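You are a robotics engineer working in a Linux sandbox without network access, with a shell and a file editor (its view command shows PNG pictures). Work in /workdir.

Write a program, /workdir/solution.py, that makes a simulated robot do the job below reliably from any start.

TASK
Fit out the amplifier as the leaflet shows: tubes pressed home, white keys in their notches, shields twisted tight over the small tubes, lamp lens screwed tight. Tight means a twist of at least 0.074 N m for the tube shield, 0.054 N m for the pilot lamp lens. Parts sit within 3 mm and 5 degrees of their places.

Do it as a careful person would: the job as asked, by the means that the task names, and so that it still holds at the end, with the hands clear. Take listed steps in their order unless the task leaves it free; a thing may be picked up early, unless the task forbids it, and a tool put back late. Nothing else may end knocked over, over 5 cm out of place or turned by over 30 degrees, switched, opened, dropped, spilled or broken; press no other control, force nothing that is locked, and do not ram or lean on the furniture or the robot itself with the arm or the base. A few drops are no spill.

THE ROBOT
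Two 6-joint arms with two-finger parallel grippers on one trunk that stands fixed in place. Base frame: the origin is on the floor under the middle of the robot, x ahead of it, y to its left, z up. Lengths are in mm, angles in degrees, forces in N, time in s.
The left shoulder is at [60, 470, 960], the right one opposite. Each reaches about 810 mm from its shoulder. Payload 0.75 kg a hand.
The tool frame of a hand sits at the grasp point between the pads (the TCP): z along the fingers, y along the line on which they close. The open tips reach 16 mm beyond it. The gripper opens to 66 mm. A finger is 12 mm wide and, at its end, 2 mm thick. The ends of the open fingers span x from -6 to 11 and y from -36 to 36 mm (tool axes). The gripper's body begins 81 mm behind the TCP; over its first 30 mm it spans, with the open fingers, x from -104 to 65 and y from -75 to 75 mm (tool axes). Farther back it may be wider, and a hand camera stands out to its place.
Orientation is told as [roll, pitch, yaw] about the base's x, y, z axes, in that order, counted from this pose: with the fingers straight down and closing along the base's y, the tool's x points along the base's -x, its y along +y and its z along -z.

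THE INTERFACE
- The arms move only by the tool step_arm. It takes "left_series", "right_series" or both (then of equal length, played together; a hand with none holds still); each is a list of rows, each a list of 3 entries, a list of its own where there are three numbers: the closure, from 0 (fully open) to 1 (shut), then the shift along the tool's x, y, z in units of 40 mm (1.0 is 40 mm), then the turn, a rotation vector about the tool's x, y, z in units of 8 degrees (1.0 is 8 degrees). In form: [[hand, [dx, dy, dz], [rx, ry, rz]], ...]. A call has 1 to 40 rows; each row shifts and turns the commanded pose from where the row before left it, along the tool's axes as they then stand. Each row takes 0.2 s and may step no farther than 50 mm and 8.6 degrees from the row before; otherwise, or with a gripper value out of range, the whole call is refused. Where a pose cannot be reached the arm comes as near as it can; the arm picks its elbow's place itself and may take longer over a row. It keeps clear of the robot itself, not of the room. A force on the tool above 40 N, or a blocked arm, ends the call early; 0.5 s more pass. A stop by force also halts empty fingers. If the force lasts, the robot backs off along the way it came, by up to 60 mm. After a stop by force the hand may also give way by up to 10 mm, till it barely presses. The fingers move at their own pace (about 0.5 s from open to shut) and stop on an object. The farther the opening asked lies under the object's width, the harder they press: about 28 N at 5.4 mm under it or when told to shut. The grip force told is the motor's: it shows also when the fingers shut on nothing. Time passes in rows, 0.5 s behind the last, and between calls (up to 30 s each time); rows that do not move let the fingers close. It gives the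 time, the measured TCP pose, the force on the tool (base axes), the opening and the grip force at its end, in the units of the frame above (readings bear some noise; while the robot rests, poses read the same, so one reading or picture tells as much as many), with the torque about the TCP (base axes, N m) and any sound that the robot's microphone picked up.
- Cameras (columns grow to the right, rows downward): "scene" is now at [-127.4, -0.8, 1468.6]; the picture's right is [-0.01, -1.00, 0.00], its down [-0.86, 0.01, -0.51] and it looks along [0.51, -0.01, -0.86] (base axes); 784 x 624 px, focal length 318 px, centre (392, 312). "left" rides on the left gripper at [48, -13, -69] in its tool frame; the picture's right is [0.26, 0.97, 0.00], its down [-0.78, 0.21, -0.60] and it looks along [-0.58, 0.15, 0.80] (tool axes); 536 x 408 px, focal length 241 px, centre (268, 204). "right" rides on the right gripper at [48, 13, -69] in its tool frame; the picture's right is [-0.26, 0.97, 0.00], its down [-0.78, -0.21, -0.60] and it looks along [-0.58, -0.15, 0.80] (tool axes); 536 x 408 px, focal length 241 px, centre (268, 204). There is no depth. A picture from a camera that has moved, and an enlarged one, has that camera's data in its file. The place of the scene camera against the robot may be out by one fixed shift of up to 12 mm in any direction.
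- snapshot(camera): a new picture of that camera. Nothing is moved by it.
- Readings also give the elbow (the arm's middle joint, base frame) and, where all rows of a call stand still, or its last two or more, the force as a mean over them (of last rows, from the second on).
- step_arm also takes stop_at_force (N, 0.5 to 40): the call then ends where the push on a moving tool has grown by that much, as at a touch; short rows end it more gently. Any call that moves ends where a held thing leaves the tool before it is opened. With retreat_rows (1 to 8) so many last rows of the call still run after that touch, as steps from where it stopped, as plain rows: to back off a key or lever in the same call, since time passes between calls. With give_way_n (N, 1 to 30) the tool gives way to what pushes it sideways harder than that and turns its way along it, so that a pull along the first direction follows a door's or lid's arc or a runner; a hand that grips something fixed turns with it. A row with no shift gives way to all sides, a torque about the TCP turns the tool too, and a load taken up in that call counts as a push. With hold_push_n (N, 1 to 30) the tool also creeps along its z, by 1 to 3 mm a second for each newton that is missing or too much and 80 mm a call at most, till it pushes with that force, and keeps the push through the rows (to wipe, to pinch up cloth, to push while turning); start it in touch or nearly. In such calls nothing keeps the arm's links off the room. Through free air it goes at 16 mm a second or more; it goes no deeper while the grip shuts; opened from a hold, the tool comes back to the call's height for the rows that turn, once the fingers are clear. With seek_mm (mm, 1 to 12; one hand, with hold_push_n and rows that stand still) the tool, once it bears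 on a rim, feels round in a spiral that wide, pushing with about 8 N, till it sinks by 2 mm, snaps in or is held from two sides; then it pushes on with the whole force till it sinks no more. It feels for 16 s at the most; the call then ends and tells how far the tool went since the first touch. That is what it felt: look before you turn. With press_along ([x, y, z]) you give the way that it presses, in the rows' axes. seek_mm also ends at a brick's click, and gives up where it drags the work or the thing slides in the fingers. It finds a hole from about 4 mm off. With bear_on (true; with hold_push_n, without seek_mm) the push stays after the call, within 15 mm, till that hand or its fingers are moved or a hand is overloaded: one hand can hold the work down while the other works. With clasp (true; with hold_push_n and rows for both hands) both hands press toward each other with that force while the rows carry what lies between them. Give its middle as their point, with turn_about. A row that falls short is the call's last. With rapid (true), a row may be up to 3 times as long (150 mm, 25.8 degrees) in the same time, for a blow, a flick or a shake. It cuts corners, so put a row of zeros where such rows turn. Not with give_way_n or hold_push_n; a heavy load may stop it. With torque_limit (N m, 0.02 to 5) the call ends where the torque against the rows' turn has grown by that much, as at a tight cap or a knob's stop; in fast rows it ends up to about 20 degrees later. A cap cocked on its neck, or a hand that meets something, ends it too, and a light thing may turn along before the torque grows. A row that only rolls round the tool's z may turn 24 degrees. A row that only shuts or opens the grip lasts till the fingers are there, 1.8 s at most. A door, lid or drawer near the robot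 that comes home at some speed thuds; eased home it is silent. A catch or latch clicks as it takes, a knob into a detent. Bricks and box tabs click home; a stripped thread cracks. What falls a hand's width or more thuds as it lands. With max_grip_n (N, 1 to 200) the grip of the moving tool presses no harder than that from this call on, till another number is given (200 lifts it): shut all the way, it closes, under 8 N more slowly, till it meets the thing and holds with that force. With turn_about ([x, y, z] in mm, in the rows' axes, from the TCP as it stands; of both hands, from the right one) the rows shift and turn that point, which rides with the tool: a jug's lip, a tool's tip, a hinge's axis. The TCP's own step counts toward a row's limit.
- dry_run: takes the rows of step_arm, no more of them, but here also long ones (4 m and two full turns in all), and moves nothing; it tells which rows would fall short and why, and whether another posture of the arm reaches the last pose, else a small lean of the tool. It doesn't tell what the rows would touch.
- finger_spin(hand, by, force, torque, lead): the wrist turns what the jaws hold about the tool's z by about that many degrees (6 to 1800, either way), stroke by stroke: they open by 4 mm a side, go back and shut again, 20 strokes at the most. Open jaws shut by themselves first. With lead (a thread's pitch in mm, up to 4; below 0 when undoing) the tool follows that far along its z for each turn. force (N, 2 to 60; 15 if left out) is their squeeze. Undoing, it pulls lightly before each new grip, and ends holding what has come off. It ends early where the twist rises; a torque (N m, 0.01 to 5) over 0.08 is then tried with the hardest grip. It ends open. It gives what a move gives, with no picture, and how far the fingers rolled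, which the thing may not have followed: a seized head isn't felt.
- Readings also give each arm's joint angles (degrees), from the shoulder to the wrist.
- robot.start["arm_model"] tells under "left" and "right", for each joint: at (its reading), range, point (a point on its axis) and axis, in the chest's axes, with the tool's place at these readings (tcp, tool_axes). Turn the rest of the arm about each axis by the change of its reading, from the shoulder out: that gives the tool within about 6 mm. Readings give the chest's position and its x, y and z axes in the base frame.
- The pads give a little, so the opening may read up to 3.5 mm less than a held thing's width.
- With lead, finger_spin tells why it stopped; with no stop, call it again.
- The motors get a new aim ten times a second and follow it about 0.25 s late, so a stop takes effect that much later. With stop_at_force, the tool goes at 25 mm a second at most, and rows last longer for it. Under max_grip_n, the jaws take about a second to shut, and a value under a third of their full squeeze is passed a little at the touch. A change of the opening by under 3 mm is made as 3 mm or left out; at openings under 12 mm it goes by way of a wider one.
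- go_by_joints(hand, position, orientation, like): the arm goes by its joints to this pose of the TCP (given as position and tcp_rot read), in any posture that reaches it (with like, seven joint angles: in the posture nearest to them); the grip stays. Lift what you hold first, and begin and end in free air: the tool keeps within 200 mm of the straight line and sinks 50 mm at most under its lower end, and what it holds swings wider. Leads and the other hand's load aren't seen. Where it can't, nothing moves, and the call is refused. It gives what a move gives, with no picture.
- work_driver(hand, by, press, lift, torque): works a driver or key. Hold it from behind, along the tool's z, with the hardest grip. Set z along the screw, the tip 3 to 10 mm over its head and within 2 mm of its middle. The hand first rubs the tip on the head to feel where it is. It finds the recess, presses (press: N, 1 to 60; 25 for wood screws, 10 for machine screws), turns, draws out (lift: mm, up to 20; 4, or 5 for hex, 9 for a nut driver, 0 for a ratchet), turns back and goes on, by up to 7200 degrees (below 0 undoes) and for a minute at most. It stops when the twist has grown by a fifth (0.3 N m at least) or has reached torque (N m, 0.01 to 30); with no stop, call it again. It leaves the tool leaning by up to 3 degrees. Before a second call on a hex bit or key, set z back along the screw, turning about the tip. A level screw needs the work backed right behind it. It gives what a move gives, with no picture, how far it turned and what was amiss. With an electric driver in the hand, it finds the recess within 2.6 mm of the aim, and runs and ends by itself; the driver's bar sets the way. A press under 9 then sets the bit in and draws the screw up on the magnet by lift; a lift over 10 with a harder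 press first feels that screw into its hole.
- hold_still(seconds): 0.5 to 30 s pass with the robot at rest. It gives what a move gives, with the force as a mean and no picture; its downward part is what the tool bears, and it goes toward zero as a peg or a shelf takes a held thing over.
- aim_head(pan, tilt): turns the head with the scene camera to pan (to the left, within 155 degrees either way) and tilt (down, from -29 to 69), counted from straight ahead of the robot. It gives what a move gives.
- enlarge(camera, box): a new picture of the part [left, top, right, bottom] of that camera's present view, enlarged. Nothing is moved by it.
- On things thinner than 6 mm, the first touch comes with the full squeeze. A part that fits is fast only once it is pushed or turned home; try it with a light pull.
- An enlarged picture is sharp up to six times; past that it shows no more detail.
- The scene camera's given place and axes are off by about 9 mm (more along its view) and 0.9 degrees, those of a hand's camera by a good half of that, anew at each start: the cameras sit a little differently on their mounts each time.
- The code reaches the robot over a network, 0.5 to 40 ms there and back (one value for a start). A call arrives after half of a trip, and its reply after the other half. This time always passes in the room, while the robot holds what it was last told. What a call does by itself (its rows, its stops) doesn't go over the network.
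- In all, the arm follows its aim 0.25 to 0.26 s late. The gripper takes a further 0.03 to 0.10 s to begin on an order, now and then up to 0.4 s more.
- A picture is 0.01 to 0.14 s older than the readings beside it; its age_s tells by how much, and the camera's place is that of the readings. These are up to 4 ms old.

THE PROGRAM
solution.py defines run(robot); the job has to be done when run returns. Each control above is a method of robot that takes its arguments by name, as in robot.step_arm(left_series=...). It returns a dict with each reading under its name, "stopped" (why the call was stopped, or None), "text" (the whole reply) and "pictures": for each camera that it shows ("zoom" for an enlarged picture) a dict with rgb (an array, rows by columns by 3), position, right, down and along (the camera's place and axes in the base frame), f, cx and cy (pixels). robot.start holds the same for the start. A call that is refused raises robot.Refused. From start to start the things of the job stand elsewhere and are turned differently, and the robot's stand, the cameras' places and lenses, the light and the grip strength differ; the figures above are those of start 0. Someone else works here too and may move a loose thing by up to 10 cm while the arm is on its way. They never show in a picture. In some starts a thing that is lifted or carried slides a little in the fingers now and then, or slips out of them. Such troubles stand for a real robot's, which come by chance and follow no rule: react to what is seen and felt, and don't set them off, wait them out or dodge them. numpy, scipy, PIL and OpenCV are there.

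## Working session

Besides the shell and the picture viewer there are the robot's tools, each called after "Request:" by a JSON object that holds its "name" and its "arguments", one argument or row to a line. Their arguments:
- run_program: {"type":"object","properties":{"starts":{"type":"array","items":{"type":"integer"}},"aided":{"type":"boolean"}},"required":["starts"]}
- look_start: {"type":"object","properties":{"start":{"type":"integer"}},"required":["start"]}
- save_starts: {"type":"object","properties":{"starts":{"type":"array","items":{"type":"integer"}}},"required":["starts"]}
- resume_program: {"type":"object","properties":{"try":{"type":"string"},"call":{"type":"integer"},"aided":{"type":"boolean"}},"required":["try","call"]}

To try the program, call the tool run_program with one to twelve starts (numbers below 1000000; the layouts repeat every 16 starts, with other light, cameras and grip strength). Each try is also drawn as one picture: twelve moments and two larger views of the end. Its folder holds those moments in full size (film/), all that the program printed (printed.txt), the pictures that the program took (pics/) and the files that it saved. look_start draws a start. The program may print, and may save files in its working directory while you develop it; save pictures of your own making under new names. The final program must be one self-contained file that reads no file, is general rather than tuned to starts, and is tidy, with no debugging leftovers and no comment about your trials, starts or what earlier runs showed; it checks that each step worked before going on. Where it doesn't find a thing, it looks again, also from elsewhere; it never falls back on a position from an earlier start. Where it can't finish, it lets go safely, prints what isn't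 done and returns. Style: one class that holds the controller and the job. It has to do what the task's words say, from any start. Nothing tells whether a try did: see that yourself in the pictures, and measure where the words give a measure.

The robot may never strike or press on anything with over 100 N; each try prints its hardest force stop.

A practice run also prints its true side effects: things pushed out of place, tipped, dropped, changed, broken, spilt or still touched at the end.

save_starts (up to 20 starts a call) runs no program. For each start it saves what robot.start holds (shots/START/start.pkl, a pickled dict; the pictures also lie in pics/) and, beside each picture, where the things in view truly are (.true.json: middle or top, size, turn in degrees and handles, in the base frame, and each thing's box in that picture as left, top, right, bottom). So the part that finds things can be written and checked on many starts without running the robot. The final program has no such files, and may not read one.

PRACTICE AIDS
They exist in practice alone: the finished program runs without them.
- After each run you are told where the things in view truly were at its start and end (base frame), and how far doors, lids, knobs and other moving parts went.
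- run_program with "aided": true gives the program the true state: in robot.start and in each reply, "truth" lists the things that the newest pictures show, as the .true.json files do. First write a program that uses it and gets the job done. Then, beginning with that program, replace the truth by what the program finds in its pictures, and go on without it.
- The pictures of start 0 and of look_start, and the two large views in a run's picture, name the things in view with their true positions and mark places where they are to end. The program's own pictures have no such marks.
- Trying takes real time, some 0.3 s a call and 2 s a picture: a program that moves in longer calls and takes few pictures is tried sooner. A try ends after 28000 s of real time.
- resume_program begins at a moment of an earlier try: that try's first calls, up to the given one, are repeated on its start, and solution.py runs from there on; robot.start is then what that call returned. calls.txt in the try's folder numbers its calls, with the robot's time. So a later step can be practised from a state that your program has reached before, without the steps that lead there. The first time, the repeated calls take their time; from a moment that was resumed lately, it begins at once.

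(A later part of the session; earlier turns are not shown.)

View /workdir/tmp/m.png

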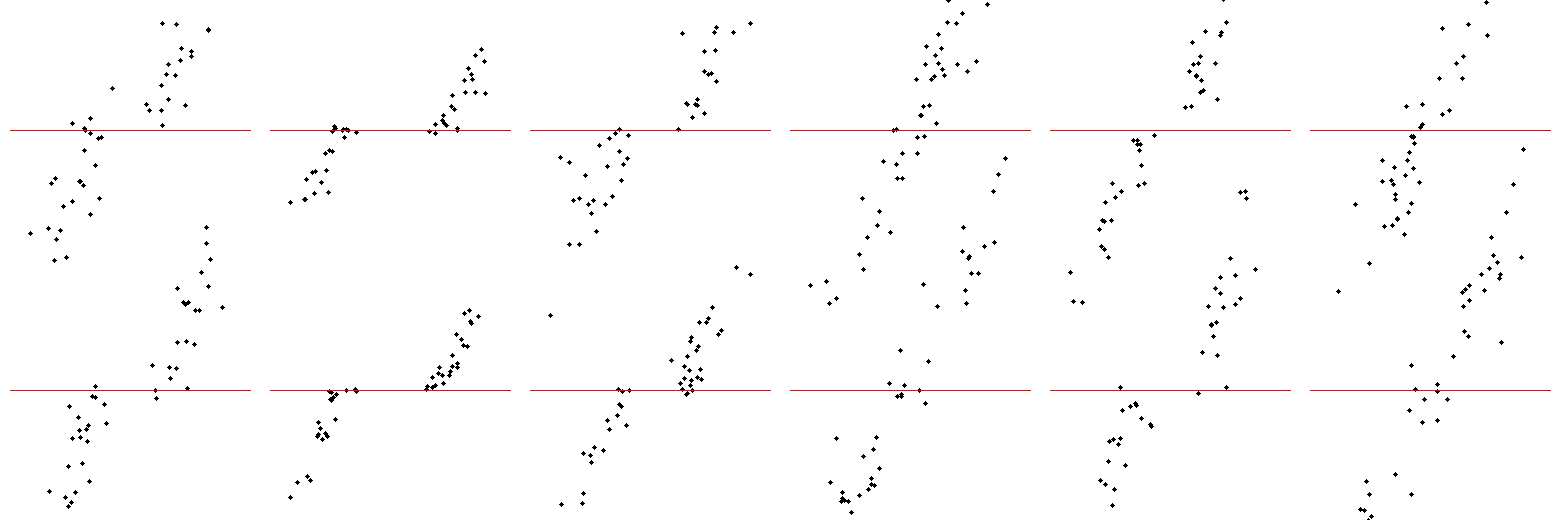

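```bash
cd /workdir && ls && wc -l *.py && cat geo.py
```

```text
__pycache__
ba.py
ba2.py
ctl.py
dev.py
ds.py
exp.py
gba.py
geo.py
gt.py
kin.py
mont.py
mot.py
old
parts.py
pics
rect.py
runs
selfcal.py
shots
show2.py
showlog.py
solution.py
start0
sv.py
t1.py
t1b.py
t2.py
t3.py
t4.py
t5.py
t6.py
t7.py
tmp
tsv.py
tsv2.py
vis.py
   92 ba.py
   27 ba2.py
  136 ctl.py
   10 dev.py
   12 ds.py
   37 exp.py
   51 gba.py
  345 geo.py
   31 gt.py
   53 kin.py
   13 mont.py
   51 mot.py
  262 parts.py
   20 rect.py
   25 selfcal.py
   15 show2.py
   15 showlog.py
   16 solution.py
   14 sv.py
   21 t1.py
   15 t1b.py
   17 t2.py
   11 t3.py
   26 t4.py
   20 t5.py
   19 t6.py
   27 t7.py
   32 tsv.py
   20 tsv2.py
  127 vis.py
 1560 total
from types import SimpleNamespace as Bag

import cv2
import numpy as np
from scipy.optimize import least_squares
from scipy.spatial import ConvexHull
from scipy.spatial.transform import Rotation

rng = np.random.default_rng(0)
UP = np.array([0.0, 0.0, 1.0])
TABLE = 740.0

# ---------------------------------------------------------------- poses (mm, degrees)


def unit(v):
    return v / np.maximum(np.linalg.norm(v, axis=-1, keepdims=True), 1e-9)


def pose(R, p):
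    T = np.zeros(np.broadcast_shapes(np.shape(R)[:-2], np.shape(p)[:-1]) + (4, 4))
    T[..., :3, :3], T[..., :3, 3], T[..., 3, 3] = R, p, 1
    return T


def shift(x, y, z):
    return pose(np.eye(3), np.stack(np.broadcast_arrays(x, y, z), -1))


def turn(axis, angle):
    """Pose turned about the x, y or z axis (0, 1, 2)."""
    a, i, j = np.radians(angle), (axis + 1) % 3, (axis + 2) % 3
    T = np.tile(np.eye(4), np.shape(a) + (1, 1))
    T[..., i, i] = T[..., j, j] = np.cos(a)
    T[..., j, i], T[..., i, j] = np.sin(a), -np.sin(a)
    return T


def inv(T):
    return np.linalg.inv(T)


def apply(T, points):
    return np.asarray(points, float) @ T[..., :3, :3].swapaxes(-1, -2) + (T[:3, 3] if T.ndim == 2 else T[..., None, :3, 3])


def moved(T, step, pivot=None):
    """T shifted by step[:3] and turned by the rotation vector step[3:] about the pivot, in base axes."""
    step = np.asarray(step, float)
    pivot = T[:3, 3] if pivot is None else pivot
    R = Rotation.from_rotvec(step[..., 3:], degrees=True).as_matrix()
    return pose(R @ T[:3, :3], R @ (T[:3, 3] - pivot) + pivot + step[..., :3])


def gap(A, B):
    """The step that moves A to B."""
    R = Rotation.from_matrix(B[..., :3, :3] @ A[..., :3, :3].swapaxes(-1, -2))
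    return np.concatenate([B[..., :3, 3] - A[..., :3, 3], R.as_rotvec(degrees=True)], -1)


def raised(T, height):
    return shift(0, 0, height) @ T


def angle_between(a, b):
    return np.degrees(np.arccos(np.clip(np.sum(a * b, -1), -1, 1)))


def heading(v):
    return np.degrees(np.arctan2(v[..., 1], v[..., 0]))


def wrapped(angle):
    return (angle + 180) % 360 - 180


def pointing(place, azimuth, tilt, roll=0):
    """Hand pose whose fingers lean by tilt from straight down toward the azimuth."""
    return pose(np.eye(3), place) @ turn(2, azimuth) @ turn(1, 180 - tilt) @ turn(2, roll)


# ---------------------------------------------------------------- arm kinematics

SIDES = {"left": 1, "right": -1}
UPPER_ARM, ELBOW_KINK, FOREARM, WRIST = np.hypot(300, 60), np.degrees(np.arctan2(60, 300)), 300.0, 199.7
JOINT_LOW, JOINT_HIGH = np.array([-170, -100, 27, -170, -101, -170]), np.array([170, 66, 172, 170, 122, 170])
FINGERS_IN_TOOL = shift(3.5, 0, -0.4)
TOOL_DOWN = turn(1, 180)


def shoulder(side):
    return np.array([60.0, 470.0 * SIDES[side], 960.0])


def joint_signs(side):
    return np.array([-1, 1, 1, -1, 1, -1]) if side == "left" else np.ones(6)


def forward(side, q):
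    """Tool pose for joint angles q."""
    q = np.moveaxis(q * joint_signs(side), -1, 0)
    return (shift(*shoulder(side)) @ turn(2, q[0]) @ turn(1, q[1] + ELBOW_KINK) @ shift(0, 0, UPPER_ARM)
            @ turn(1, q[2] - ELBOW_KINK) @ shift(0, 0, FOREARM) @ turn(2, q[3]) @ turn(1, q[4]) @ turn(2, q[5])
            @ shift(0, 0, WRIST))


def inverse(side, T):
    """Joint angles for the tool pose T, for both postures of the wrist (first index)."""
    w = T[..., :3, 3] - WRIST * T[..., :3, 2] - shoulder(side)
    cosine = np.clip((np.sum(w * w, -1) - UPPER_ARM ** 2 - FOREARM ** 2) / (2 * UPPER_ARM * FOREARM), -1, 1)
    bend = np.arccos(cosine)
    lean = np.degrees(np.arctan2(np.hypot(w[..., 0], w[..., 1]), w[..., 2])
                      - np.arctan2(FOREARM * np.sin(bend), UPPER_ARM + FOREARM * cosine))
    M = inv(turn(2, heading(w)) @ turn(1, lean + np.degrees(bend))) @ T
    roll, pitch = heading(M[..., :3, 2]), angle_between(M[..., :3, 2], UP)
    spin = np.degrees(np.arctan2(M[..., 2, 1], -M[..., 2, 0]))
    arm = [heading(w), lean - ELBOW_KINK, np.degrees(bend) + ELBOW_KINK]
    return np.array([np.stack(arm + wrist, -1) for wrist in
                     ([roll, pitch, spin], [wrapped(roll + 180), -pitch, wrapped(spin + 180)])]) * joint_signs(side)


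def nearest(choices, q):
    return choices[np.argmin(np.abs(choices - q).sum(-1))]


def within_limits(q):
    return ((q > JOINT_LOW) & (q < JOINT_HIGH)).all(-1)


def true_pose(side, q, error):
    """Pose of the fingers, given the arm's errors: 6 joint offsets, 6 of its stand, 6 of its hand."""
    middle = np.array([560.0, 0.0, TABLE])
    return (moved(np.eye(4), error[6:12], middle) @ forward(side, q + error[:6])
            @ moved(FINGERS_IN_TOOL, error[12:]))


def true_joints(side, T, error):
    middle = np.array([560.0, 0.0, TABLE])
    return inverse(side, inv(moved(np.eye(4), error[6:12], middle)) @ T @ inv(moved(FINGERS_IN_TOOL, error[12:]))) - error[:6]


ERROR_SIZES = np.array([0.7, 0.7, 0.7, 1.8, 1.8, 1.8, 8, 8, 3, 0.3, 0.3, 0.7, 0.4, 0.4, 0.5, 0.25, 0.25, 0.3])
STIFFNESS = np.array([300, 250, 400, 60, 110, 30])  # N m per radian


def play(side, q):
    """How far the aim must lead each joint to hold it against its weight, and to overcome its friction."""
    T = forward(side, q)
    reach = np.mean([np.hypot(*(T[:2, 3] - k * T[:2, 2] - shoulder(side)[:2])) for k in (0, WRIST)])
    return np.array([0, -0.00275 * reach, -0.45, 0, 0, 0]), np.array([0.18, 0.55 + 0.0012 * reach, 0.47, 0.17, 0.3, 0.2])


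def jacobian(side, q):
    """Shift (mm) and turn (degrees) of the tool per degree of each joint."""
    return gap(forward(side, q), forward(side, q + 0.01 * np.eye(6))).T / 0.01


# ---------------------------------------------------------------- convex solids, as rows of bounding planes


def hull(points):
    return np.unique(ConvexHull(points).equations.round(5), axis=0)


def grid(x, y, z):
    return np.stack(np.meshgrid(x, y, z, indexing="ij"), -1).reshape(-1, 3).astype(float)


def ring(radius, z, at=(0, 0), n=12):
    a = np.arange(n) * 2 * np.pi / n
    return np.stack([at[0] + radius * np.cos(a), at[1] + radius * np.sin(a), np.full(n, z)], 1)


def block(x, y, z):
    return hull(grid(x, y, z))


def drum(radius, z0, z1, at=(0, 0)):
    return hull(np.r_[ring(radius, z0, at), ring(radius, z1, at)])


def placed(T, solids):
    return [solid @ inv(T) for solid in solids]


def hidden(points, eye, solids, slack=0.4):
    """Which points lie behind a solid, seen from the eye."""
    out = np.zeros(len(points), bool)
    for solid in solids:
        rate = (points - eye) @ solid[:, :3].T
        cut = -(solid[:, :3] @ eye + solid[:, 3] + slack) / np.where(rate == 0, 1e-9, rate)
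        out |= np.where(rate < 0, cut, 0).max(1).clip(0) < np.where(rate >= 0, cut, 1).min(1).clip(None, 1)
    return out


# ---------------------------------------------------------------- fitting models to pictures

GREEN, LIGHT, WOOD, RED, AMBER, PALE, DARK, SOOT = range(8)
BLURS = (6, 3, 1.2, 0)


def camera_pose(position, right, down, along, **_):
    U, _, V = np.linalg.svd(np.stack([right, down, along], 1))
    return pose(U @ V, position)


def make_view(picture, eye, blocked=()):
    """A picture prepared for fitting: edge directions at several blurs, and maps of colour tones in -1..1."""
    rgb = cv2.GaussianBlur(np.asarray(picture["rgb"], np.float32), (0, 0), 0.8)
    gx, gy = cv2.Sobel(rgb, -1, 1, 0, scale=1 / 8), cv2.Sobel(rgb, -1, 0, 1, scale=1 / 8)
    xx, yy, xy, grey = (gx * gx).mean(2), (gy * gy).mean(2), (gx * gy).mean(2), rgb.mean(2)
    edge = np.dstack([xx - yy, 2 * xy]) / (cv2.dilate(xx + yy, np.ones((3, 3))) + (1.5 + 0.012 * grey) ** 2)[..., None]
    edges = [cv2.GaussianBlur(edge, (0, 0), b) * float(np.hypot(b / 1.2, 1)) ** 0.75 if b else edge for b in BLURS]
    (r, g, b), light = np.log(rgb + 6).transpose(2, 0, 1), np.log(grey + 6)
    level = light - np.percentile(light[::4, ::4], 85)
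    wood, dark = (r - b - 0.26) / 0.12, -(level + 0.55) / 0.3
    tones = np.clip([(g - r - 0.05) / 0.1, (light - cv2.blur(light, (121, 121))) / 0.4, wood,
                     np.minimum(r - g - 0.55, 0.4 - g + b) / 0.1, np.minimum(r - g - 0.4, g - b - 0.45) / 0.1,
                     np.minimum(-dark + 0.3, -wood), dark, np.minimum(dark + 0.5, -wood)], -1, 1)
    return Bag(eye=eye, f=picture["f"], centre=np.array([picture["cx"], picture["cy"]]) - 0.5, rgb=picture["rgb"],
               size=np.array(grey.shape[::-1]), edges=edges, tones=tones, blocked=list(blocked))


def pixels(view, points):
    C = (points - view.eye[:3, 3]) @ view.eye[:3, :3]
    return (C[..., :2] * (view.f / np.maximum(C[..., 2:], 1)) + view.centre).astype(np.float32)


def in_view(view, points, solids=()):
    uv = pixels(view, points)
    return ((uv > 2) & (uv < view.size - 3)).all(1) & ~hidden(points, view.eye[:3, 3], [*solids, *view.blocked])


def lookup(image, uv):
    return cv2.remap(image, np.ascontiguousarray(uv), None, cv2.INTER_LINEAR)


def segment(a, b, n):
    """Edge marks: rows of a point and the edge's direction there."""
    a, b = np.array(a, float), np.array(b, float)
    return np.c_[a + np.outer((np.arange(n) + 0.5) / n, b - a), np.tile(unit(b - a), (n, 1))]


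def circle(radius, z, at=(0, 0), n=24):
    return np.c_[ring(radius, z, at, n), np.cross(UP, ring(1, 0, n=n))]


def flanks(eye, radius, z0, z1, at=(0, 0), n=6):
    """The two outlines of an upright cylinder."""
    d = eye[:2] - at
    angles = np.arctan2(d[1], d[0]) + np.array([1, -1]) * np.arccos(min(1, radius / np.hypot(*d)))
    feet = at + radius * np.c_[np.cos(angles), np.sin(angles)]
    return np.vstack([segment((*p, z0), (*p, z1), n) for p in feet])


def spots(points, tone, weight):
    """Tone marks: rows of a point, the tone expected there and its weight (below 0: not that tone)."""
    return np.c_[points, np.tile([tone, weight], (len(points), 1))]


def visible_marks(view, model, T):
    solids = placed(T, model.opaque)
    return [m[in_view(view, apply(T, m[:, :3]), solids)] for m in model.marks(apply(inv(T), view.eye[:3, 3]))]


def evidence(view, marks, poses, level):
    """How well the marks agree with the picture at each of the (similar) poses."""
    edges, tones = marks
    total = np.zeros(len(poses))
    if len(edges):
        uv = pixels(view, apply(poses, edges[:, :3]))
        d = unit(pixels(view, apply(poses[0], edges[:, :3] + 0.5 * edges[:, 3:])) - uv[0])
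        found = lookup(view.edges[level], uv)
        total += found[..., 0] @ (d[:, 1] ** 2 - d[:, 0] ** 2) - found[..., 1] @ (2 * d[:, 0] * d[:, 1])
    for tone in np.unique(tones[:, 3]):
        chosen = tones[tones[:, 3] == tone]
        total += lookup(view.tones[int(tone)], pixels(view, apply(poses, chosen[:, :3]))) @ chosen[:, 4]
    return total


def fit(views, model, T, spread, pivot=None, levels=(0, 1, 1, 2, 2, 3, 3, 3), samples=120, rounds=4):
    """The model's pose near T that suits the views best; the columns of spread are the likely steps from T."""
    mean, root, best = np.zeros(spread.shape[1]), np.eye(spread.shape[1]), T
    weights = np.log(samples // 6 + 0.5) - np.log(np.arange(samples // 6) + 1)
    weights /= weights.sum()
    for level in levels:
        marks = [visible_marks(view, model, best) for view in views]
        for _ in range(rounds):
            Z = mean + np.r_[[0 * mean], rng.normal(size=(samples, len(mean)))] @ root.T
            poses = moved(T, Z @ spread.T, pivot)
            score = sum(evidence(v, m, poses, level) for v, m in zip(views, marks)) - np.sum(Z * Z, 1) / 2
            steps = Z[np.argsort(-score)[:len(weights)]] - mean
            mean = mean + weights @ steps
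            root = np.linalg.cholesky(0.75 * (steps.T * weights) @ steps + 0.25 * root @ root.T)
        best = moved(T, spread @ mean, pivot)
    marks = [visible_marks(view, model, best) for view in views]
    total = sum(evidence(v, m, best[None], -1)[0] for v, m in zip(views, marks))
    count = sum(len(edges) + np.abs(tones[:, 4]).sum() for edges, tones in marks)
    return Bag(T=best, score=total - mean @ mean / 2, match=total / max(count, 1), count=count)


# ---------------------------------------------------------------- the hand and the amplifier


def finger_solids(width):
    stations = (17, (-6, 6), (-0.5, 3)), (-50, (-37, 30), (3, 28)), (-80, (-30, 25), (5, 28))
    return [hull(np.vstack([grid(x, s * (width / 2 + np.array(y)), [z]) for z, x, y in stations])) for s in (1, -1)]


def finger_model(width):
    lines = (((-5.05, 0, 16), (5.05, 0, 16), 14), ((-5.05, 0, 16), (-18.2, 3.45, -24), 30),
             ((5.05, 1.67, 16), (13.1, 19.2, -24), 30), ((5.05, 0, 16), (12.6, 4.45, -24), 12))
    edges = np.vstack([segment(*((np.array([a, b]) + [0, width / 2, 0]) * [1, s, 1]), n) for a, b, n in lines for s in (1, -1)])
    return Bag(marks=lambda eye: (edges, np.zeros((0, 5))), opaque=[])


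# The amplifier's frame: origin in the middle of its top, x toward its back, y to the left.
DECK = 55.0
PREAMP, OCTAL, PILOT = [(-46, 115), (-46, 45), (-46, -25)], [(32, 58), (32, 0), (32, -58)], (-46, -110)


def amplifier_model():
    solids = [block((-80, 80), (-160, 160), (-DECK, 0)), drum(4.2, 0, 12.2, PILOT)]
    for s in (1, -1):
        solids += [block((21, 51), (95 * s, 155 * s), (0, 68)), block((2, 70), (99 * s, 151 * s), (0, 63))]
    solids += [drum(11.5, 0, 9.2, p) for p in PREAMP] + [drum(19.5, 0, 12, p) for p in OCTAL]
    edges = [segment((x, -159, 0), (x, 159, 0), 30) for x in (-79.6, 78.7)]
    edges += [segment((-79, y, 0), (79, y, 0), 16) for y in (-159.3, 159.3)]
    edges += [circle(10.85, 3.75, PILOT), circle(3.6, 12.2, PILOT, 10)]
    for p in PREAMP:
        edges += [circle(16, 2.1, p, 32), circle(11.55, 9.2, p), circle(6.55, 9.2, p, 20)]
    for p in OCTAL:
        arrow = (10.25, p[1], 0), (1.7, p[1] + 4.2, 0), (1.7, p[1] - 4.2, 0)
        edges += [circle(19.5, 0, p), circle(19.5, 16.8, p, 32), circle(16.4, 16.8, p), circle(10.3, 11.8, p, 20)]
        edges += [segment(arrow[i - 1], arrow[i], 5) for i in range(3)]
    across, along = np.arange(-72, 80, 12), np.arange(-150, 151, 12)
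    top = grid(across, along, [0])
    top = top[np.min([np.hypot(*(top[:, :2] - p).T) for p in PREAMP + OCTAL + [PILOT]], 0) > 22]
    tones = np.vstack([spots(top, GREEN, 0.2), spots(np.r_[grid((-88, 88), along, [0]), grid(across, (-168, 168), [0])], GREEN, -0.2),
                       spots(ring(7, 4, PILOT), GREEN, -0.3)] + [spots(ring(9, 9.2, p), LIGHT, 0.5) for p in PREAMP]
                      + [spots(ring(r, 16.8, p), GREEN, -0.3) for p in OCTAL for r in (8, 16)])
    return Bag(marks=lambda eye: (np.vstack(edges + [flanks(eye, 19.5, 0, 16.8, p, 3) for p in OCTAL]), tones), opaque=solids)


AMPLIFIER = amplifier_model()
```

```bash
cd /workdir && cat parts.py
```

```text
from geo import *

# ---------------------------------------------------------------- the loose things
# A part's frame: z up along its axis from the face on which it is seated, the white key toward -x.


def lathe_edges(eye, profile, sharp=()):
    """Outline and sharp rims of a turned body whose profile lists (radius, z) from the bottom up."""
    r, z = np.array(profile, float).T
    out_r, out_z = np.diff(z), -np.diff(r)
    away, toward = np.hypot(*eye[:2]), np.arctan2(eye[1], eye[0])
    lead = out_r * r[:-1] - out_z * (eye[2] - z[:-1])
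    marks = [np.zeros((0, 6))]
    for k in range(len(r) - 1):
        if k:
            rim = circle(r[k], z[k], n=32)
            below, above = (out_r[j] * (rim[:, :2] @ eye[:2]) / r[k] > lead[j] for j in (k - 1, k))
            marks.append(rim[below | above if k in sharp else below != above])
        if abs(lead[k]) < abs(out_r[k]) * away:
            for a in toward + np.array([1, -1]) * np.arccos(lead[k] / (out_r[k] * away)):
                ends = [(r[j] * np.cos(a), r[j] * np.sin(a), z[j]) for j in (k, k + 1)]
                marks.append(segment(*ends, int(np.hypot(out_r[k], out_z[k]) / 2.5) + 1))
    return np.vstack(marks)


def lathe_points(profile):
    return np.vstack([ring(r * 1.02, z) for r, z in profile])


def disc(radius, z0, z1):
    return [(0, z0), (radius, z0), (radius, z1), (0, z1)]


def facing(eye, radius, heights, angles=(-40, 0, 40)):
    """Points on the side of an upright cylinder that faces the eye."""
    a = np.radians(heading(eye) + np.array(angles))
    return np.vstack([np.c_[radius * np.cos(a), radius * np.sin(a), np.full(len(a), z)] for z in heights])


def surround(eye, radius, z0, z1):
    """Points that appear just outside an upright cylinder."""
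    centre = UP * (z0 + z1) / 2
    sight = unit(eye - centre)
    across = unit(np.cross(UP, sight))
    half = (z1 - z0) / 2 * np.hypot(*sight[:2]) + radius * abs(sight[2])
    offsets = np.r_[grid((-radius - 4, radius + 4), np.linspace(-0.7, 0.7, 5) * half, [0]),
                    grid(np.array([-0.5, 0, 0.5]) * radius, (-half - 4, half + 4), [0])]
    return centre + offsets @ np.array([across, np.cross(sight, across), sight])


def dome(radius, z0, top):
    return [(0, z0)] + [(radius * np.cos(a), z0 + (top - z0) * np.sin(a)) for a in (0, 0.5, 1.0)] + [(0, top)]


def tube_kind(name, glass, mica, micas, top, pins, base_tone=None):
    foot = 0 if base_tone is None else 25.4
    cap = dome(glass, top - 0.72 * glass - 1, top)
    bodies = [disc(mica, z - 0.3, z + 0.3) for z in micas] + [cap]
    base = [(0, 0), (15.9, 0), (15.9, 24), (14.6, foot), (0, foot)]

    def marks(eye):
        edges = [lathe_edges(eye, body) for body in bodies] + [lathe_edges(eye, [(glass, foot), (glass, cap[0][1])])]
        edges += [segment(p + UP * (pins[1] + 1), p + UP * (0 if foot else 5), 5) for p in facing(eye, pins[0] - 1, [0], (-60, -25, 0, 25, 60))]
        plate = facing(eye, mica / 2, np.linspace(micas[0] + 3, micas[1] - 2, 6), (-60, 0, 60))
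        outside, weight = surround(eye, 15.9 if foot else glass, 0, top), 0.9 if base_tone == SOOT else 0.6
        tones = [spots(plate, SOOT, 0.3), spots(plate, DARK, 0.4), spots(outside, SOOT, -weight), spots(outside, DARK, -0.4),
                 spots(facing(eye, glass * 1.03, cap[0][1] + np.array([0.5, 2.5])), WOOD, -0.6)]
        if foot:
            edges.append(lathe_edges(eye, base, (1,)))
            shell = facing(eye, 16.3, (4, 9, 15, 21), (-50, -17, 17, 50))
            tones += [spots(shell, RED, 1.6)] if base_tone == RED else [spots(shell, DARK, 0.7), spots(shell, RED, -0.4)]
        return np.vstack(edges), np.vstack(tones)

    opaque = [hull(lathe_points(body)) for body in bodies + [base] * (foot > 0)]
    pieces = [lathe_points([(glass, foot)] + cap[1:]), lathe_points(disc(pins[0], pins[1], 0))] + [lathe_points(base)] * (foot > 0)
    return Bag(name=name, marks=marks, opaque=opaque, pieces=pieces, radius=glass, girth=15.9 if foot else glass,
               low=pins[1], top=top, keyed=foot > 0)


def shield_kind():
    can = [(0, 0), (13.6, 0), (13.2, 3.4), (13.2, 58), (11.5, 60), (0, 60)]

    def marks(eye):
        holes = [circle(11.85, 0, n=28)] * int(eye[2] < 0) + [circle(4.9, 60, n=16)] * int(eye[2] > 60)
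        skin = facing(eye, 13.7, np.linspace(5, 55, 7))
        return np.vstack([lathe_edges(eye, can, (1, 4))] + holes), np.vstack([spots(skin, PALE, 0.8), spots(surround(eye, 13.4, 0, 60), PALE, -1)])

    return Bag(name="shield", marks=marks, opaque=[hull(lathe_points(can)) + [0, 0, 0, 0.3]], pieces=[lathe_points(can)],
               radius=13.2, girth=13.4, low=0, top=60, keyed=False)


def lens_kind():
    collar, jewel = disc(9.3, 0, 11.9), [(0, 11.9), (7.85, 11.9), (7.25, 14.6), (4.6, 17.2), (0, 18)]

    def marks(eye):
        edges = [lathe_edges(eye, collar, (2,)), lathe_edges(eye, jewel, (1,))] + [circle(4.5, 0, n=16)] * int(eye[2] < 0)
        tones = [spots(np.r_[ring(7.6, 14.4), ring(4.7, 17.6, n=6)], AMBER, 2), spots(facing(eye, 9.6, (3, 8)), AMBER, -0.5)]
        return np.vstack(edges), np.vstack(tones)

    return Bag(name="lens", marks=marks, opaque=[hull(lathe_points(p)) for p in (collar, jewel)],
               pieces=[lathe_points(collar[1:3] + jewel[2:])], radius=9.3, girth=9.3, low=0, top=18, keyed=False)


def box_edges(x, y, z, counts):
    corner = grid(x, y, z)
    return np.vstack([segment(corner[i], corner[i | k], counts[k // 2]) for i in range(8) for k in (1, 2, 4) if not i & k])


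def key_model():
    box = (-19.75, -15.9), (-2.7, 2.7), (0.7, 22)
    white = np.r_[grid([-20], (-1.2, 1.2), np.linspace(3, 20, 6)), grid([-18], (-3, 3), np.linspace(3, 20, 6))]
    marks = box_edges(*box, (8, 3, 2)), np.vstack([spots(white, DARK, -0.6), spots(white, PALE, 0.6), spots(white, RED, -0.2)])
    return Bag(marks=lambda eye: marks, opaque=[block(*box), drum(16.2, 0, 25)], corners=grid(*box))


def slab_kind(name, half_x, half_y, height, holes=(), wooden=1):
    box = (-half_x, half_x), (-half_y, half_y), (0, height)
    face = grid(np.linspace(-0.9, 0.9, 6) * half_x, np.linspace(-0.95, 0.95, 10) * half_y, [height + 0.5])
    edges = np.vstack([box_edges(*box, (3, half_y // 3, half_x // 3))] + [circle(r, height, at) for r, at in holes])
    around = box_edges((-half_x - 9, half_x + 9), (-half_y - 9, half_y + 9), (height, height + 1), (0, 5, 4))[:, :3]
    tones = np.vstack([spots(face, WOOD, 0.5 * wooden), spots(around, WOOD, 0.5)])
    return Bag(name=name, marks=lambda eye: (edges, tones), opaque=[block(*box)], pieces=[grid(*box)], top=height, low=0)


POWER = tube_kind("power tube", 14.45, 12.5, (31.4, 61.9), 78, (9.8, -11), SOOT)
RECTIFIER = tube_kind("rectifier", 14.45, 12.5, (31.4, 49.9), 66, (9.8, -11), RED)
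SMALL = tube_kind("small tube", 10.5, 9.0, (7.3, 34.7), 47, (5.6, -7))
SHIELD, LENS, KEY = shield_kind(), lens_kind(), key_model()
HOLES = [(10.3, (27.5, y)) for y in (70, 0, -70)] + [(6.6, (-32, y)) for y in (70, 0, -70)]
HOLDER, BOARD = slab_kind("holder", 60, 105, 19, HOLES), slab_kind("board", 60, 85, 9, wooden=-1)
for _kind in (POWER, RECTIFIER, SMALL, SHIELD, LENS, HOLDER, BOARD):
    _kind.solids = [hull(points) for points in _kind.pieces]


def middle(kind, T):
    return apply(T, [[0, 0, (kind.low + kind.top) / 2]])[..., 0, :]


def lying(kind, direction, lean=90):
    """Pose of a part about its middle, with its top leaning toward the direction."""
    return turn(2, direction) @ turn(1, lean) @ shift(0, 0, -(kind.low + kind.top) / 2)


def steps(T, place, lean, spin=0):
    """Likely steps of a thing from T: shifts (three sizes), leans of its axis and a turn about it."""
    spread = np.zeros((6, 6))
    spread[:3, :3], spread[3:, 3:] = np.diag(np.broadcast_to(place, 3)), T[:3, :3] * [lean, lean, spin]
    return spread[:, np.abs(spread).sum(0) > 0]


def merit(view, model, T, level=-1):
    """Evidence for the model at T, less what marks gather by chance."""
    edges, tones = marks = visible_marks(view, model, T)
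    return evidence(view, marks, T[None], level)[0] - 0.15 * (len(edges) + np.abs(tones[:, 4]).sum())


def scan(view, model, attitudes, places, level, keep, apart=12):
    """The best few poses of the model among all attitudes at all places."""
    found = []
    cells = np.floor(places[:, :2] / 160).astype(int)
    for cell in np.unique(cells, axis=0):
        near = places[(cells == cell).all(1)]
        for attitude in attitudes:
            T = shift(*near.mean(0)) @ attitude
            marks = [m[::2] for m in model.marks(apply(inv(T), view.eye[:3, 3]))]
            marks = [m[~hidden(m[:, :3], apply(inv(T), view.eye[:3, 3]), model.opaque)] for m in marks]
            poses = shift(*near.T) @ attitude
            score = evidence(view, marks, poses, level)
            for _ in range(3):
                i = np.argmax(score)
                found.append((score[i], poses[i], near[i]))
                score[np.linalg.norm(near - near[i], axis=1) < apart] = -np.inf
    best = []
    for _, T, place in sorted(found, key=lambda f: -f[0]):
        if all(np.linalg.norm(place - p) > apart or angle_between(T[:3, 2], B[:3, 2]) > 50 for B, p in best):
            best.append((T, place))
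            if len(best) == keep:
                break
    return [T for T, _ in best]


def mosaic(tiles):
    """Enlarged pictures of one camera view as one picture."""
    cx, cy = (max(t[key] for t in tiles) for key in ("cx", "cy"))
    size = [int(max(c - t[key] + t["rgb"].shape[axis] for t in tiles)) for c, key, axis in ((cx, "cx", 1), (cy, "cy", 0))]
    rgb = np.zeros((size[1], size[0], 3), np.uint8)
    for t in tiles:
        offset = np.array([[1, 0, cx - t["cx"]], [0, 1, cy - t["cy"]]])
        cv2.warpAffine(np.asarray(t["rgb"], np.uint8), offset, size, rgb, cv2.INTER_NEAREST, cv2.BORDER_TRANSPARENT)
    return dict(tiles[0], rgb=rgb, cx=cx, cy=cy)


def find_amplifier(view):
    """The amplifier's pose; corrects the camera's height and lean by it, as the amplifier stands level on the table."""
    places = grid(np.arange(400, 760, 8), np.arange(-260, 260, 8), [TABLE + DECK])
    places = places[lookup(view.tones[GREEN], pixels(view, places[None] - [12, 0, 0]))[0] > 0]
    if not len(places):
        return None
    T = scan(view, AMPLIFIER, turn(2, np.arange(-30, 31, 3)), places, 0, 1)[0]
    found = fit([view], AMPLIFIER, T, steps(T, (8, 8, 12), 1.2, 2))
    T = found.T
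    level = shift(*T[:2, 3], TABLE + DECK) @ turn(2, heading(T[:3, 0]))
    eye = level @ inv(T) @ view.eye
    back = shift(*(view.eye - eye)[:2, 3], 0)
    view.eye = back @ eye
    return back @ level if found.match > 0.3 else None


def find_slab(view, kind):
    places = grid(np.arange(300, 740, 6), np.arange(-600, 600, 6), [TABLE])
    places = places[in_view(view, places + UP * kind.top)]
    found = [fit([view], kind, T, steps(T, (4, 4, 0), 0, 3), rounds=2)
             for T in scan(view, kind, turn(2, np.arange(-36, 37, 4)), places, 0, 6, 25)]
    return max(found, key=lambda f: f.score)


def footing(slabs, kind, T, eye):
    """Slides a part along the line of sight until it rests on the table, on a slab or in one of the holder's holes."""
    centre, upright = middle(kind, T), T[2, 2] > 0.8
    depth = centre[2] - min(apply(T, points)[:, 2].min() for points in kind.pieces)

    def resting(height):
        return shift(*((centre - eye) * (height + depth - centre[2]) / (centre - eye)[2])) @ T

    for slab in slabs:
        sunk = slab.kind is HOLDER and upright
        P = resting(TABLE + slab.kind.top + kind.low * sunk)
        at = apply(inv(slab.T), P[:3, 3] if upright else middle(kind, P))
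        if (np.abs(at[:2]) < slab.kind.pieces[0][-1, :2]).all() and (sunk or slab.kind is BOARD):
            return P
    return resting(TABLE)


def find_parts(view, wanted, slabs, reach):
    """Poses of the wanted parts (a list of kinds) in the view, nearer than x = reach; the surest come first."""
    eye, guesses = view.eye[:3, 3], []
    for kind in {k.name: k for k in wanted}.values():
        tone = view.tones[AMBER if kind is LENS else PALE if kind is SHIELD else DARK]
        cue = cv2.dilate(cv2.blur(tone, (7, 7) if kind is LENS else (13, 13)) - cv2.blur(tone, (81, 81)), np.ones((21, 21))) - 0.3
        around, half = np.arange(0, 360, 30 if kind is LENS else 10), (kind.top - kind.low) / 2
        found = []
        for height, attitudes in ((kind.girth + 3, lying(kind, around)), (half + 6, lying(kind, np.r_[0, around[::6]], np.r_[0, 0 * around[::6] + 25]))):
            places = grid(np.arange(200, reach, 3), np.arange(-660, 660, 3), [TABLE + height])
            places = places[in_view(view, places)]
            places = places[lookup(cue, pixels(view, np.resize(places, (len(places) // 999 + 1, 999, 3)))).ravel()[:len(places)] > 0]
            found += scan(view, kind, attitudes, places, 1, 4 + 3 * wanted.count(kind)) if len(places) else []
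        for T in found:
            T = fit([view], kind, T, steps(T, (2.5, 2.5, 0), 6), middle(kind, T), (1, 2, 2, 3), 60, 3).T
            guesses.append(Bag(kind=kind, T=footing(slabs, kind, T, eye)))
    view, wanted, parts = Bag(**{**vars(view), "blocked": list(view.blocked)}), list(wanted), []
    while guesses:
        merits = [merit(view, g.kind, g.T) for g in guesses]
        best = guesses.pop(int(np.argmax(merits)))
        best.merit = max(merits)
        if best.merit < 12:
            break
        parts.append(best)
        wanted.remove(best.kind)
        guesses = [g for g in guesses if g.kind in wanted]
        outline = apply(best.T, np.vstack(best.kind.pieces))
        view.blocked.append(hull(np.r_[outline, (outline + eye) / 2]))
    return parts
```

```bash
cd /workdir && cat ctl.py exp.py
```

```text
from geo import *
np.set_printoptions(precision=2,suppress=True,linewidth=200)
def draw(v,model,T,k=2,im=None,col=(0,0,255),tones=False):
    if im is None: im=cv2.resize((255*(v.rgb[...,::-1]/255.)**.75).astype(np.uint8),None,fx=k,fy=k,interpolation=cv2.INTER_CUBIC)
    E,S=visible_marks(v,model,T)
    for u in pixels(v,apply(T,E[:,:3])): cv2.circle(im,(int(round((u[0]+.5)*k-.5)),int(round((u[1]+.5)*k-.5))),1,col,-1)
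    if tones:
        for u,s in zip(pixels(v,apply(T,S[:,:3])),S): cv2.circle(im,(int(round((u[0]+.5)*k-.5)),int(round((u[1]+.5)*k-.5))),1,(0,255,0) if s[4]>0 else (255,0,0),-1)
    return im
class Ctl:
    def __init__(self, robot):
        self.robot, self.now = robot, dict(robot.start); self.log=[]; self.shots=[]
        self.arms = {}
        for side, s in SIDES.items():
            mount = inv(FINGERS_IN_TOOL) @ camera_pose([48, -13 * s, -69], [0.26 * s, 0.97, 0], [-0.78, 0.21 * s, -0.6], [-0.58, 0.15 * s, 0.8])
            self.arms[side] = Bag(side=side, mount=mount, error=np.zeros(18), doubt=np.diag(ERROR_SIZES), sights=[], aim=None, closure=0.0)
    def call(self, name, **arguments):
        reply = getattr(self.robot, name)(**arguments)
        self.now.update(reply)
        return reply
    def joints(self, arm):
        read = Rotation.from_euler("xyz", self.now[arm.side + "_tcp_rot"], degrees=True).as_matrix()
        T = pose(read @ TOOL_DOWN[:3, :3], self.now[arm.side + "_position"])
        q = np.delete(self.now[arm.side + "_joint angles"], 2)
        J = jacobian(arm.side, q) * np.array([1, 1, 1, 3, 3, 3])[:, None]
        return q + np.linalg.solve(J.T @ J + 9 * np.eye(6), J.T @ (gap(forward(arm.side, q), T) * [1, 1, 1, 3, 3, 3]))
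    def hand(self, arm):
        return true_pose(arm.side, self.joints(arm), arm.error)
    def width(self, arm):
        return self.now[arm.side + "_width"]
    def swing(self, arm, q):
        q = q + play(arm.side, q)[0]
        T = forward(arm.side, q)
        rpy = Rotation.from_matrix((T @ TOOL_DOWN)[:3, :3]).as_euler("xyz", degrees=True)
        q0=self.joints(arm)
        if np.abs(q-q0).max()>55:
            self.swing(arm,(q+q0)/2)
            return self.swing(arm,q-play(arm.side, q)[0])
        r=self.call("go_by_joints", hand=arm.side, position=T[:3, 3].tolist(), orientation=rpy.tolist(), like=np.insert(q, 2, 0).tolist())
        arm.aim = T
        if r['stopped']: print('STOP swing',r['stopped'])
    def send(self, arm, aims, **options):
        rows = []
        for q in aims:
            T = forward(arm.side, q)
            step = gap(arm.aim, T)
            n = int(max(np.linalg.norm(step[:3]) / 48, np.linalg.norm(step[3:]) / 8.3)) + 1
            for i in range(n):
                R = moved(arm.aim, step * i / n)[:3, :3]
                rows.append([arm.closure, (step[:3] @ R / n / 40).tolist(), (step[3:] @ R / n / 8).tolist()])
            arm.aim = T
        for i in range(0, len(rows), 40):
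            r = self.call("step_arm", **{arm.side + "_series": rows[i:i + 40]}, **options)
            if r["stopped"]: print('STOP',r['stopped']); break
        self.log.append((arm.side,aims[-1],self.joints(arm),{k:v for k,v in r.items() if k.startswith(arm.side) or k=='t'}))
        return r
    def follow(self, arm, poses, wrench=np.zeros(6), relax=True, **options):
        q, aims = self.joints(arm), []
        for T in poses:
            target = nearest(true_joints(arm.side, T, arm.error), q)
            sag, friction = play(arm.side, target)
            load = np.degrees(jacobian(arm.side, target).T @ (wrench * np.repeat([0.18 / np.pi, 1], 3)) / STIFFNESS)
            aims.append(target + sag + load + friction * np.clip((target - q) / 0.02, -1, 1))
            q = target
        return self.send(arm, aims + [aims[-1]] + ([q + sag + load] if relax else []), **options)
    def glide(self, arm, goal, pace=20, **kw):
        start = self.hand(arm)
        step = gap(start, goal)
        n = int(max(np.linalg.norm(step[:3]), 4 * np.linalg.norm(step[3:])) / pace) + 1
        return self.follow(arm, moved(start, np.outer(np.arange(1, n + 1) / n, step)), **kw)
    def grip(self,arm,width,force=None):
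        arm.closure=float(np.clip(1-width/66,0,1))
        return self.call('step_arm',**{arm.side+'_series':[[arm.closure,[0,0,0],[0,0,0]]]*2},**({'max_grip_n':force} if force else {}))
    def look(self, arm, at=None, zoom=1):
        T = self.hand(arm); eye=T@arm.mount
        if zoom==1: picture = self.call("snapshot", camera=arm.side)["pictures"][arm.side]
        else:
            if not hasattr(arm,'p'): arm.p=self.call('snapshot',camera=arm.side)['pictures'][arm.side]
            p=arm.p; size=np.array(p['rgb'].shape[1::-1]); half=size/zoom/2
            uv=np.clip(pixels(Bag(eye=eye,f=p['f'],centre=np.array([p['cx'],p['cy']])),np.asarray(at,float)),half,size-half)
            picture = self.call("enlarge", camera=arm.side, box=np.r_[np.maximum(uv-half,0),np.minimum(uv+half,size)].tolist())["pictures"]['zoom']
        self.shots.append(dict(pic=picture,side=arm.side,eye=eye,T=T,q=self.joints(arm),width=self.width(arm),truth=self.now.get('truth')))
        return make_view(picture, eye, placed(T, finger_solids(self.width(arm))))
    def sight(self, arm, view):
        q = self.joints(arm); T = true_pose(arm.side, q, arm.error)
        J = np.array([gap(T, true_pose(arm.side, q, arm.error + 0.01 * e)) for e in arm.doubt.T]).T / 0.01
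        spread = np.linalg.cholesky(J @ J.T + np.diag([1, 1, 1, 0.3, 0.3, 0.3]) ** 2)
        found = fit([view], AMPLIFIER, self.amplifier, spread, T[:3, 3])
        seen = self.amplifier @ inv(found.T) @ T
        print('  sight',arm.side,gap(T,seen),round(found.match,2),int(found.count))
        if found.match < 0.45 or found.count < 150: return None
        arm.sights.append((q, seen))
        Q, S = map(np.array, zip(*arm.sights))
        solved = least_squares(lambda e: np.r_[(gap(true_pose(arm.side, Q, e), S) / np.repeat([0.4, 0.15], 3)).ravel(), e / ERROR_SIZES], arm.error)
        arm.error, arm.doubt = solved.x, np.linalg.cholesky(np.linalg.inv(solved.jac.T @ solved.jac))
        return seen
    def park(self, arm):
        self.swing(arm, inverse(arm.side, pointing([300, 720 * SIDES[arm.side], 1020], 0, 0))[0])
    def calibrate(self, arm):
        s=SIDES[arm.side]
        target=apply(self.amplifier,[-20,30*s,0]); d=target-shoulder(arm.side); az=heading(d)
        views=[]
        for da,tilt,roll,height in ((0,15,0,150),(35,45,180,140),(-35,45,180,140),(-20,30,90,150),(-50,55,180,170)):
            for back in range(0,300,20):
                T=pointing(target-unit(d*[1,1,0])*back+height*UP,az+da*s,tilt,roll)
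                q=true_joints(arm.side,T,arm.error)[0]
                if within_limits(q) and q[2]>35: break
            else: continue
            self.swing(arm,q); self.call('hold_still',seconds=0.5)
            views.append((self.joints(arm),self.look(arm)))
        for q,v in views: v.eye=arm.mount; v.blocked=[]
        f=fit([v for q,v in views],finger_model(66),np.eye(4),np.diag([4,4,4,.4,.4,.4]),arm.mount[:3,3])
        print('mount',gap(np.eye(4),f.T),f.match); arm.mount=inv(f.T)@arm.mount
        joints=self.joints
        for q,v in views:
            T=true_pose(arm.side,q,arm.error); v.eye=T@arm.mount; v.blocked=placed(T,finger_solids(66))
            self.joints=lambda arm:q
            self.sight(arm,v)
        del self.joints
        print('error',arm.error)
    def truth(self,name,near=None):
        self.call('snapshot',camera='scene')
        ts=[t for t in self.now['truth'] if name in t['name']]
        if near is not None and ts: return min(ts,key=lambda t:np.linalg.norm(np.array(t['centre'])-near))
        return ts
    def begin(self,sides=('left','right')):
        for arm in self.arms.values(): self.park(arm)
        self.call('aim_head',pan=0,tilt=49)
        t=self.truth('chassis')[0]; self.amplifier=shift(*t['centre'][:2],TABLE+DECK)@turn(2,t['yaw']+90)@shift(6,0,0)
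        self.things=self.now['truth']
        for side in sides: self.calibrate(self.arms[side]); self.park(self.arms[side])
    def goto(self,arm,T,flip=None):
        qs=true_joints(arm.side,T,arm.error); ok=within_limits(qs)
        if not ok.any(): print('unreachable',qs[0]); return False
        q=qs[flip] if flip is not None else nearest(qs[ok],self.joints(arm))
        self.swing(arm,q); self.glide(arm,T); return True
from ctl import *
import pickle, os
class Exp(Ctl):
    def show(s,tag,arm,G,name,ref):
        H=s.hand(arm); P=H@inv(G); d=gap(ref,P); t=s.truth(name,P[:3,3]+P[:3,2]*20); n=s.now; h=arm.side
        print(tag,'part',d.round(1),'F',np.array(n[h+'_wrist_force']),'M',np.array(n[h+'_wrist_torque']),'w',n[h+'_width'],'gf',n[h+'_gripper_force'],
              '| true',(np.array(t['centre'])-ref[:3,3]).round(1) if t else None,t and (t['yaw'],t['tilt']),t and {k:v for k,v in t.items() if k not in('name','centre','size','yaw','tilt','foot_top_z','box')} or '',s.last_text); s.last_text=''
    last_text=''
    def call(s,name,**kw):
        r=super().call(name,**kw)
        if r.get('heard'): s.last_text+=' heard:'+str(r['heard'])
        return r
    def setup(s,tag):
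        f=f'/workdir/tmp/cal{tag}.pkl'
        if os.path.exists(f):
            s.arms,s.amplifier=pickle.load(open(f,'rb'))
            for arm in s.arms.values():
                q=s.joints(arm); arm.closure=0. if s.now[arm.side+'_gripper_force']<2 else 1.
                s.swing(arm,q)
        else:
            s.begin(); pickle.dump((s.arms,s.amplifier),open(f,'wb'))
    def pick(s,arm,P,G,width,force=None,back=50):
        T=P@G; pre=T@shift(0,0,-back)
        s.grip(arm,width)
        s.goto(arm,raised(pre,70)); s.glide(arm,pre); s.look(arm,P[:3,3]+P[:3,2]*25,2); s.glide(arm,T,pace=10); s.glide(arm,T)
        s.grip(arm,0,force); print('picked',s.width(arm),s.now[arm.side+'_gripper_force'],gap(T,s.hand(arm)))
        return inv(P)@s.hand(arm)
    def leave(s,arm,width):
        s.grip(arm,width); T=s.hand(arm)@shift(0,0,-50); s.glide(arm,T); s.glide(arm,raised(T,70))
    def save(s): pickle.dump((s.shots,s.log,s.amplifier),open('shots.pkl','wb'))
def grasp(g,az,beta,roll=180,deep=6): return pointing([0,0,g],az,beta,roll)@shift(0,0,-deep)
def lie(origin,axis):
    P=shift(*origin)@turn(2,heading(np.array(axis)))@turn(1,90); return P   # +x points down
def brief(r): return ' / '.join(l for l in r['text'].split('\n') if not any(k in l for k in('left_','right_','chest','head pan','joint')))[:900]
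def keep(c,name,*more): pickle.dump((c.arms,c.amplifier,more),open(f'/workdir/tmp/state_{name}.pkl','wb'))
def restore(c,name):
    c.arms,c.amplifier,more=pickle.load(open(f'/workdir/tmp/state_{name}.pkl','rb')); return more
```

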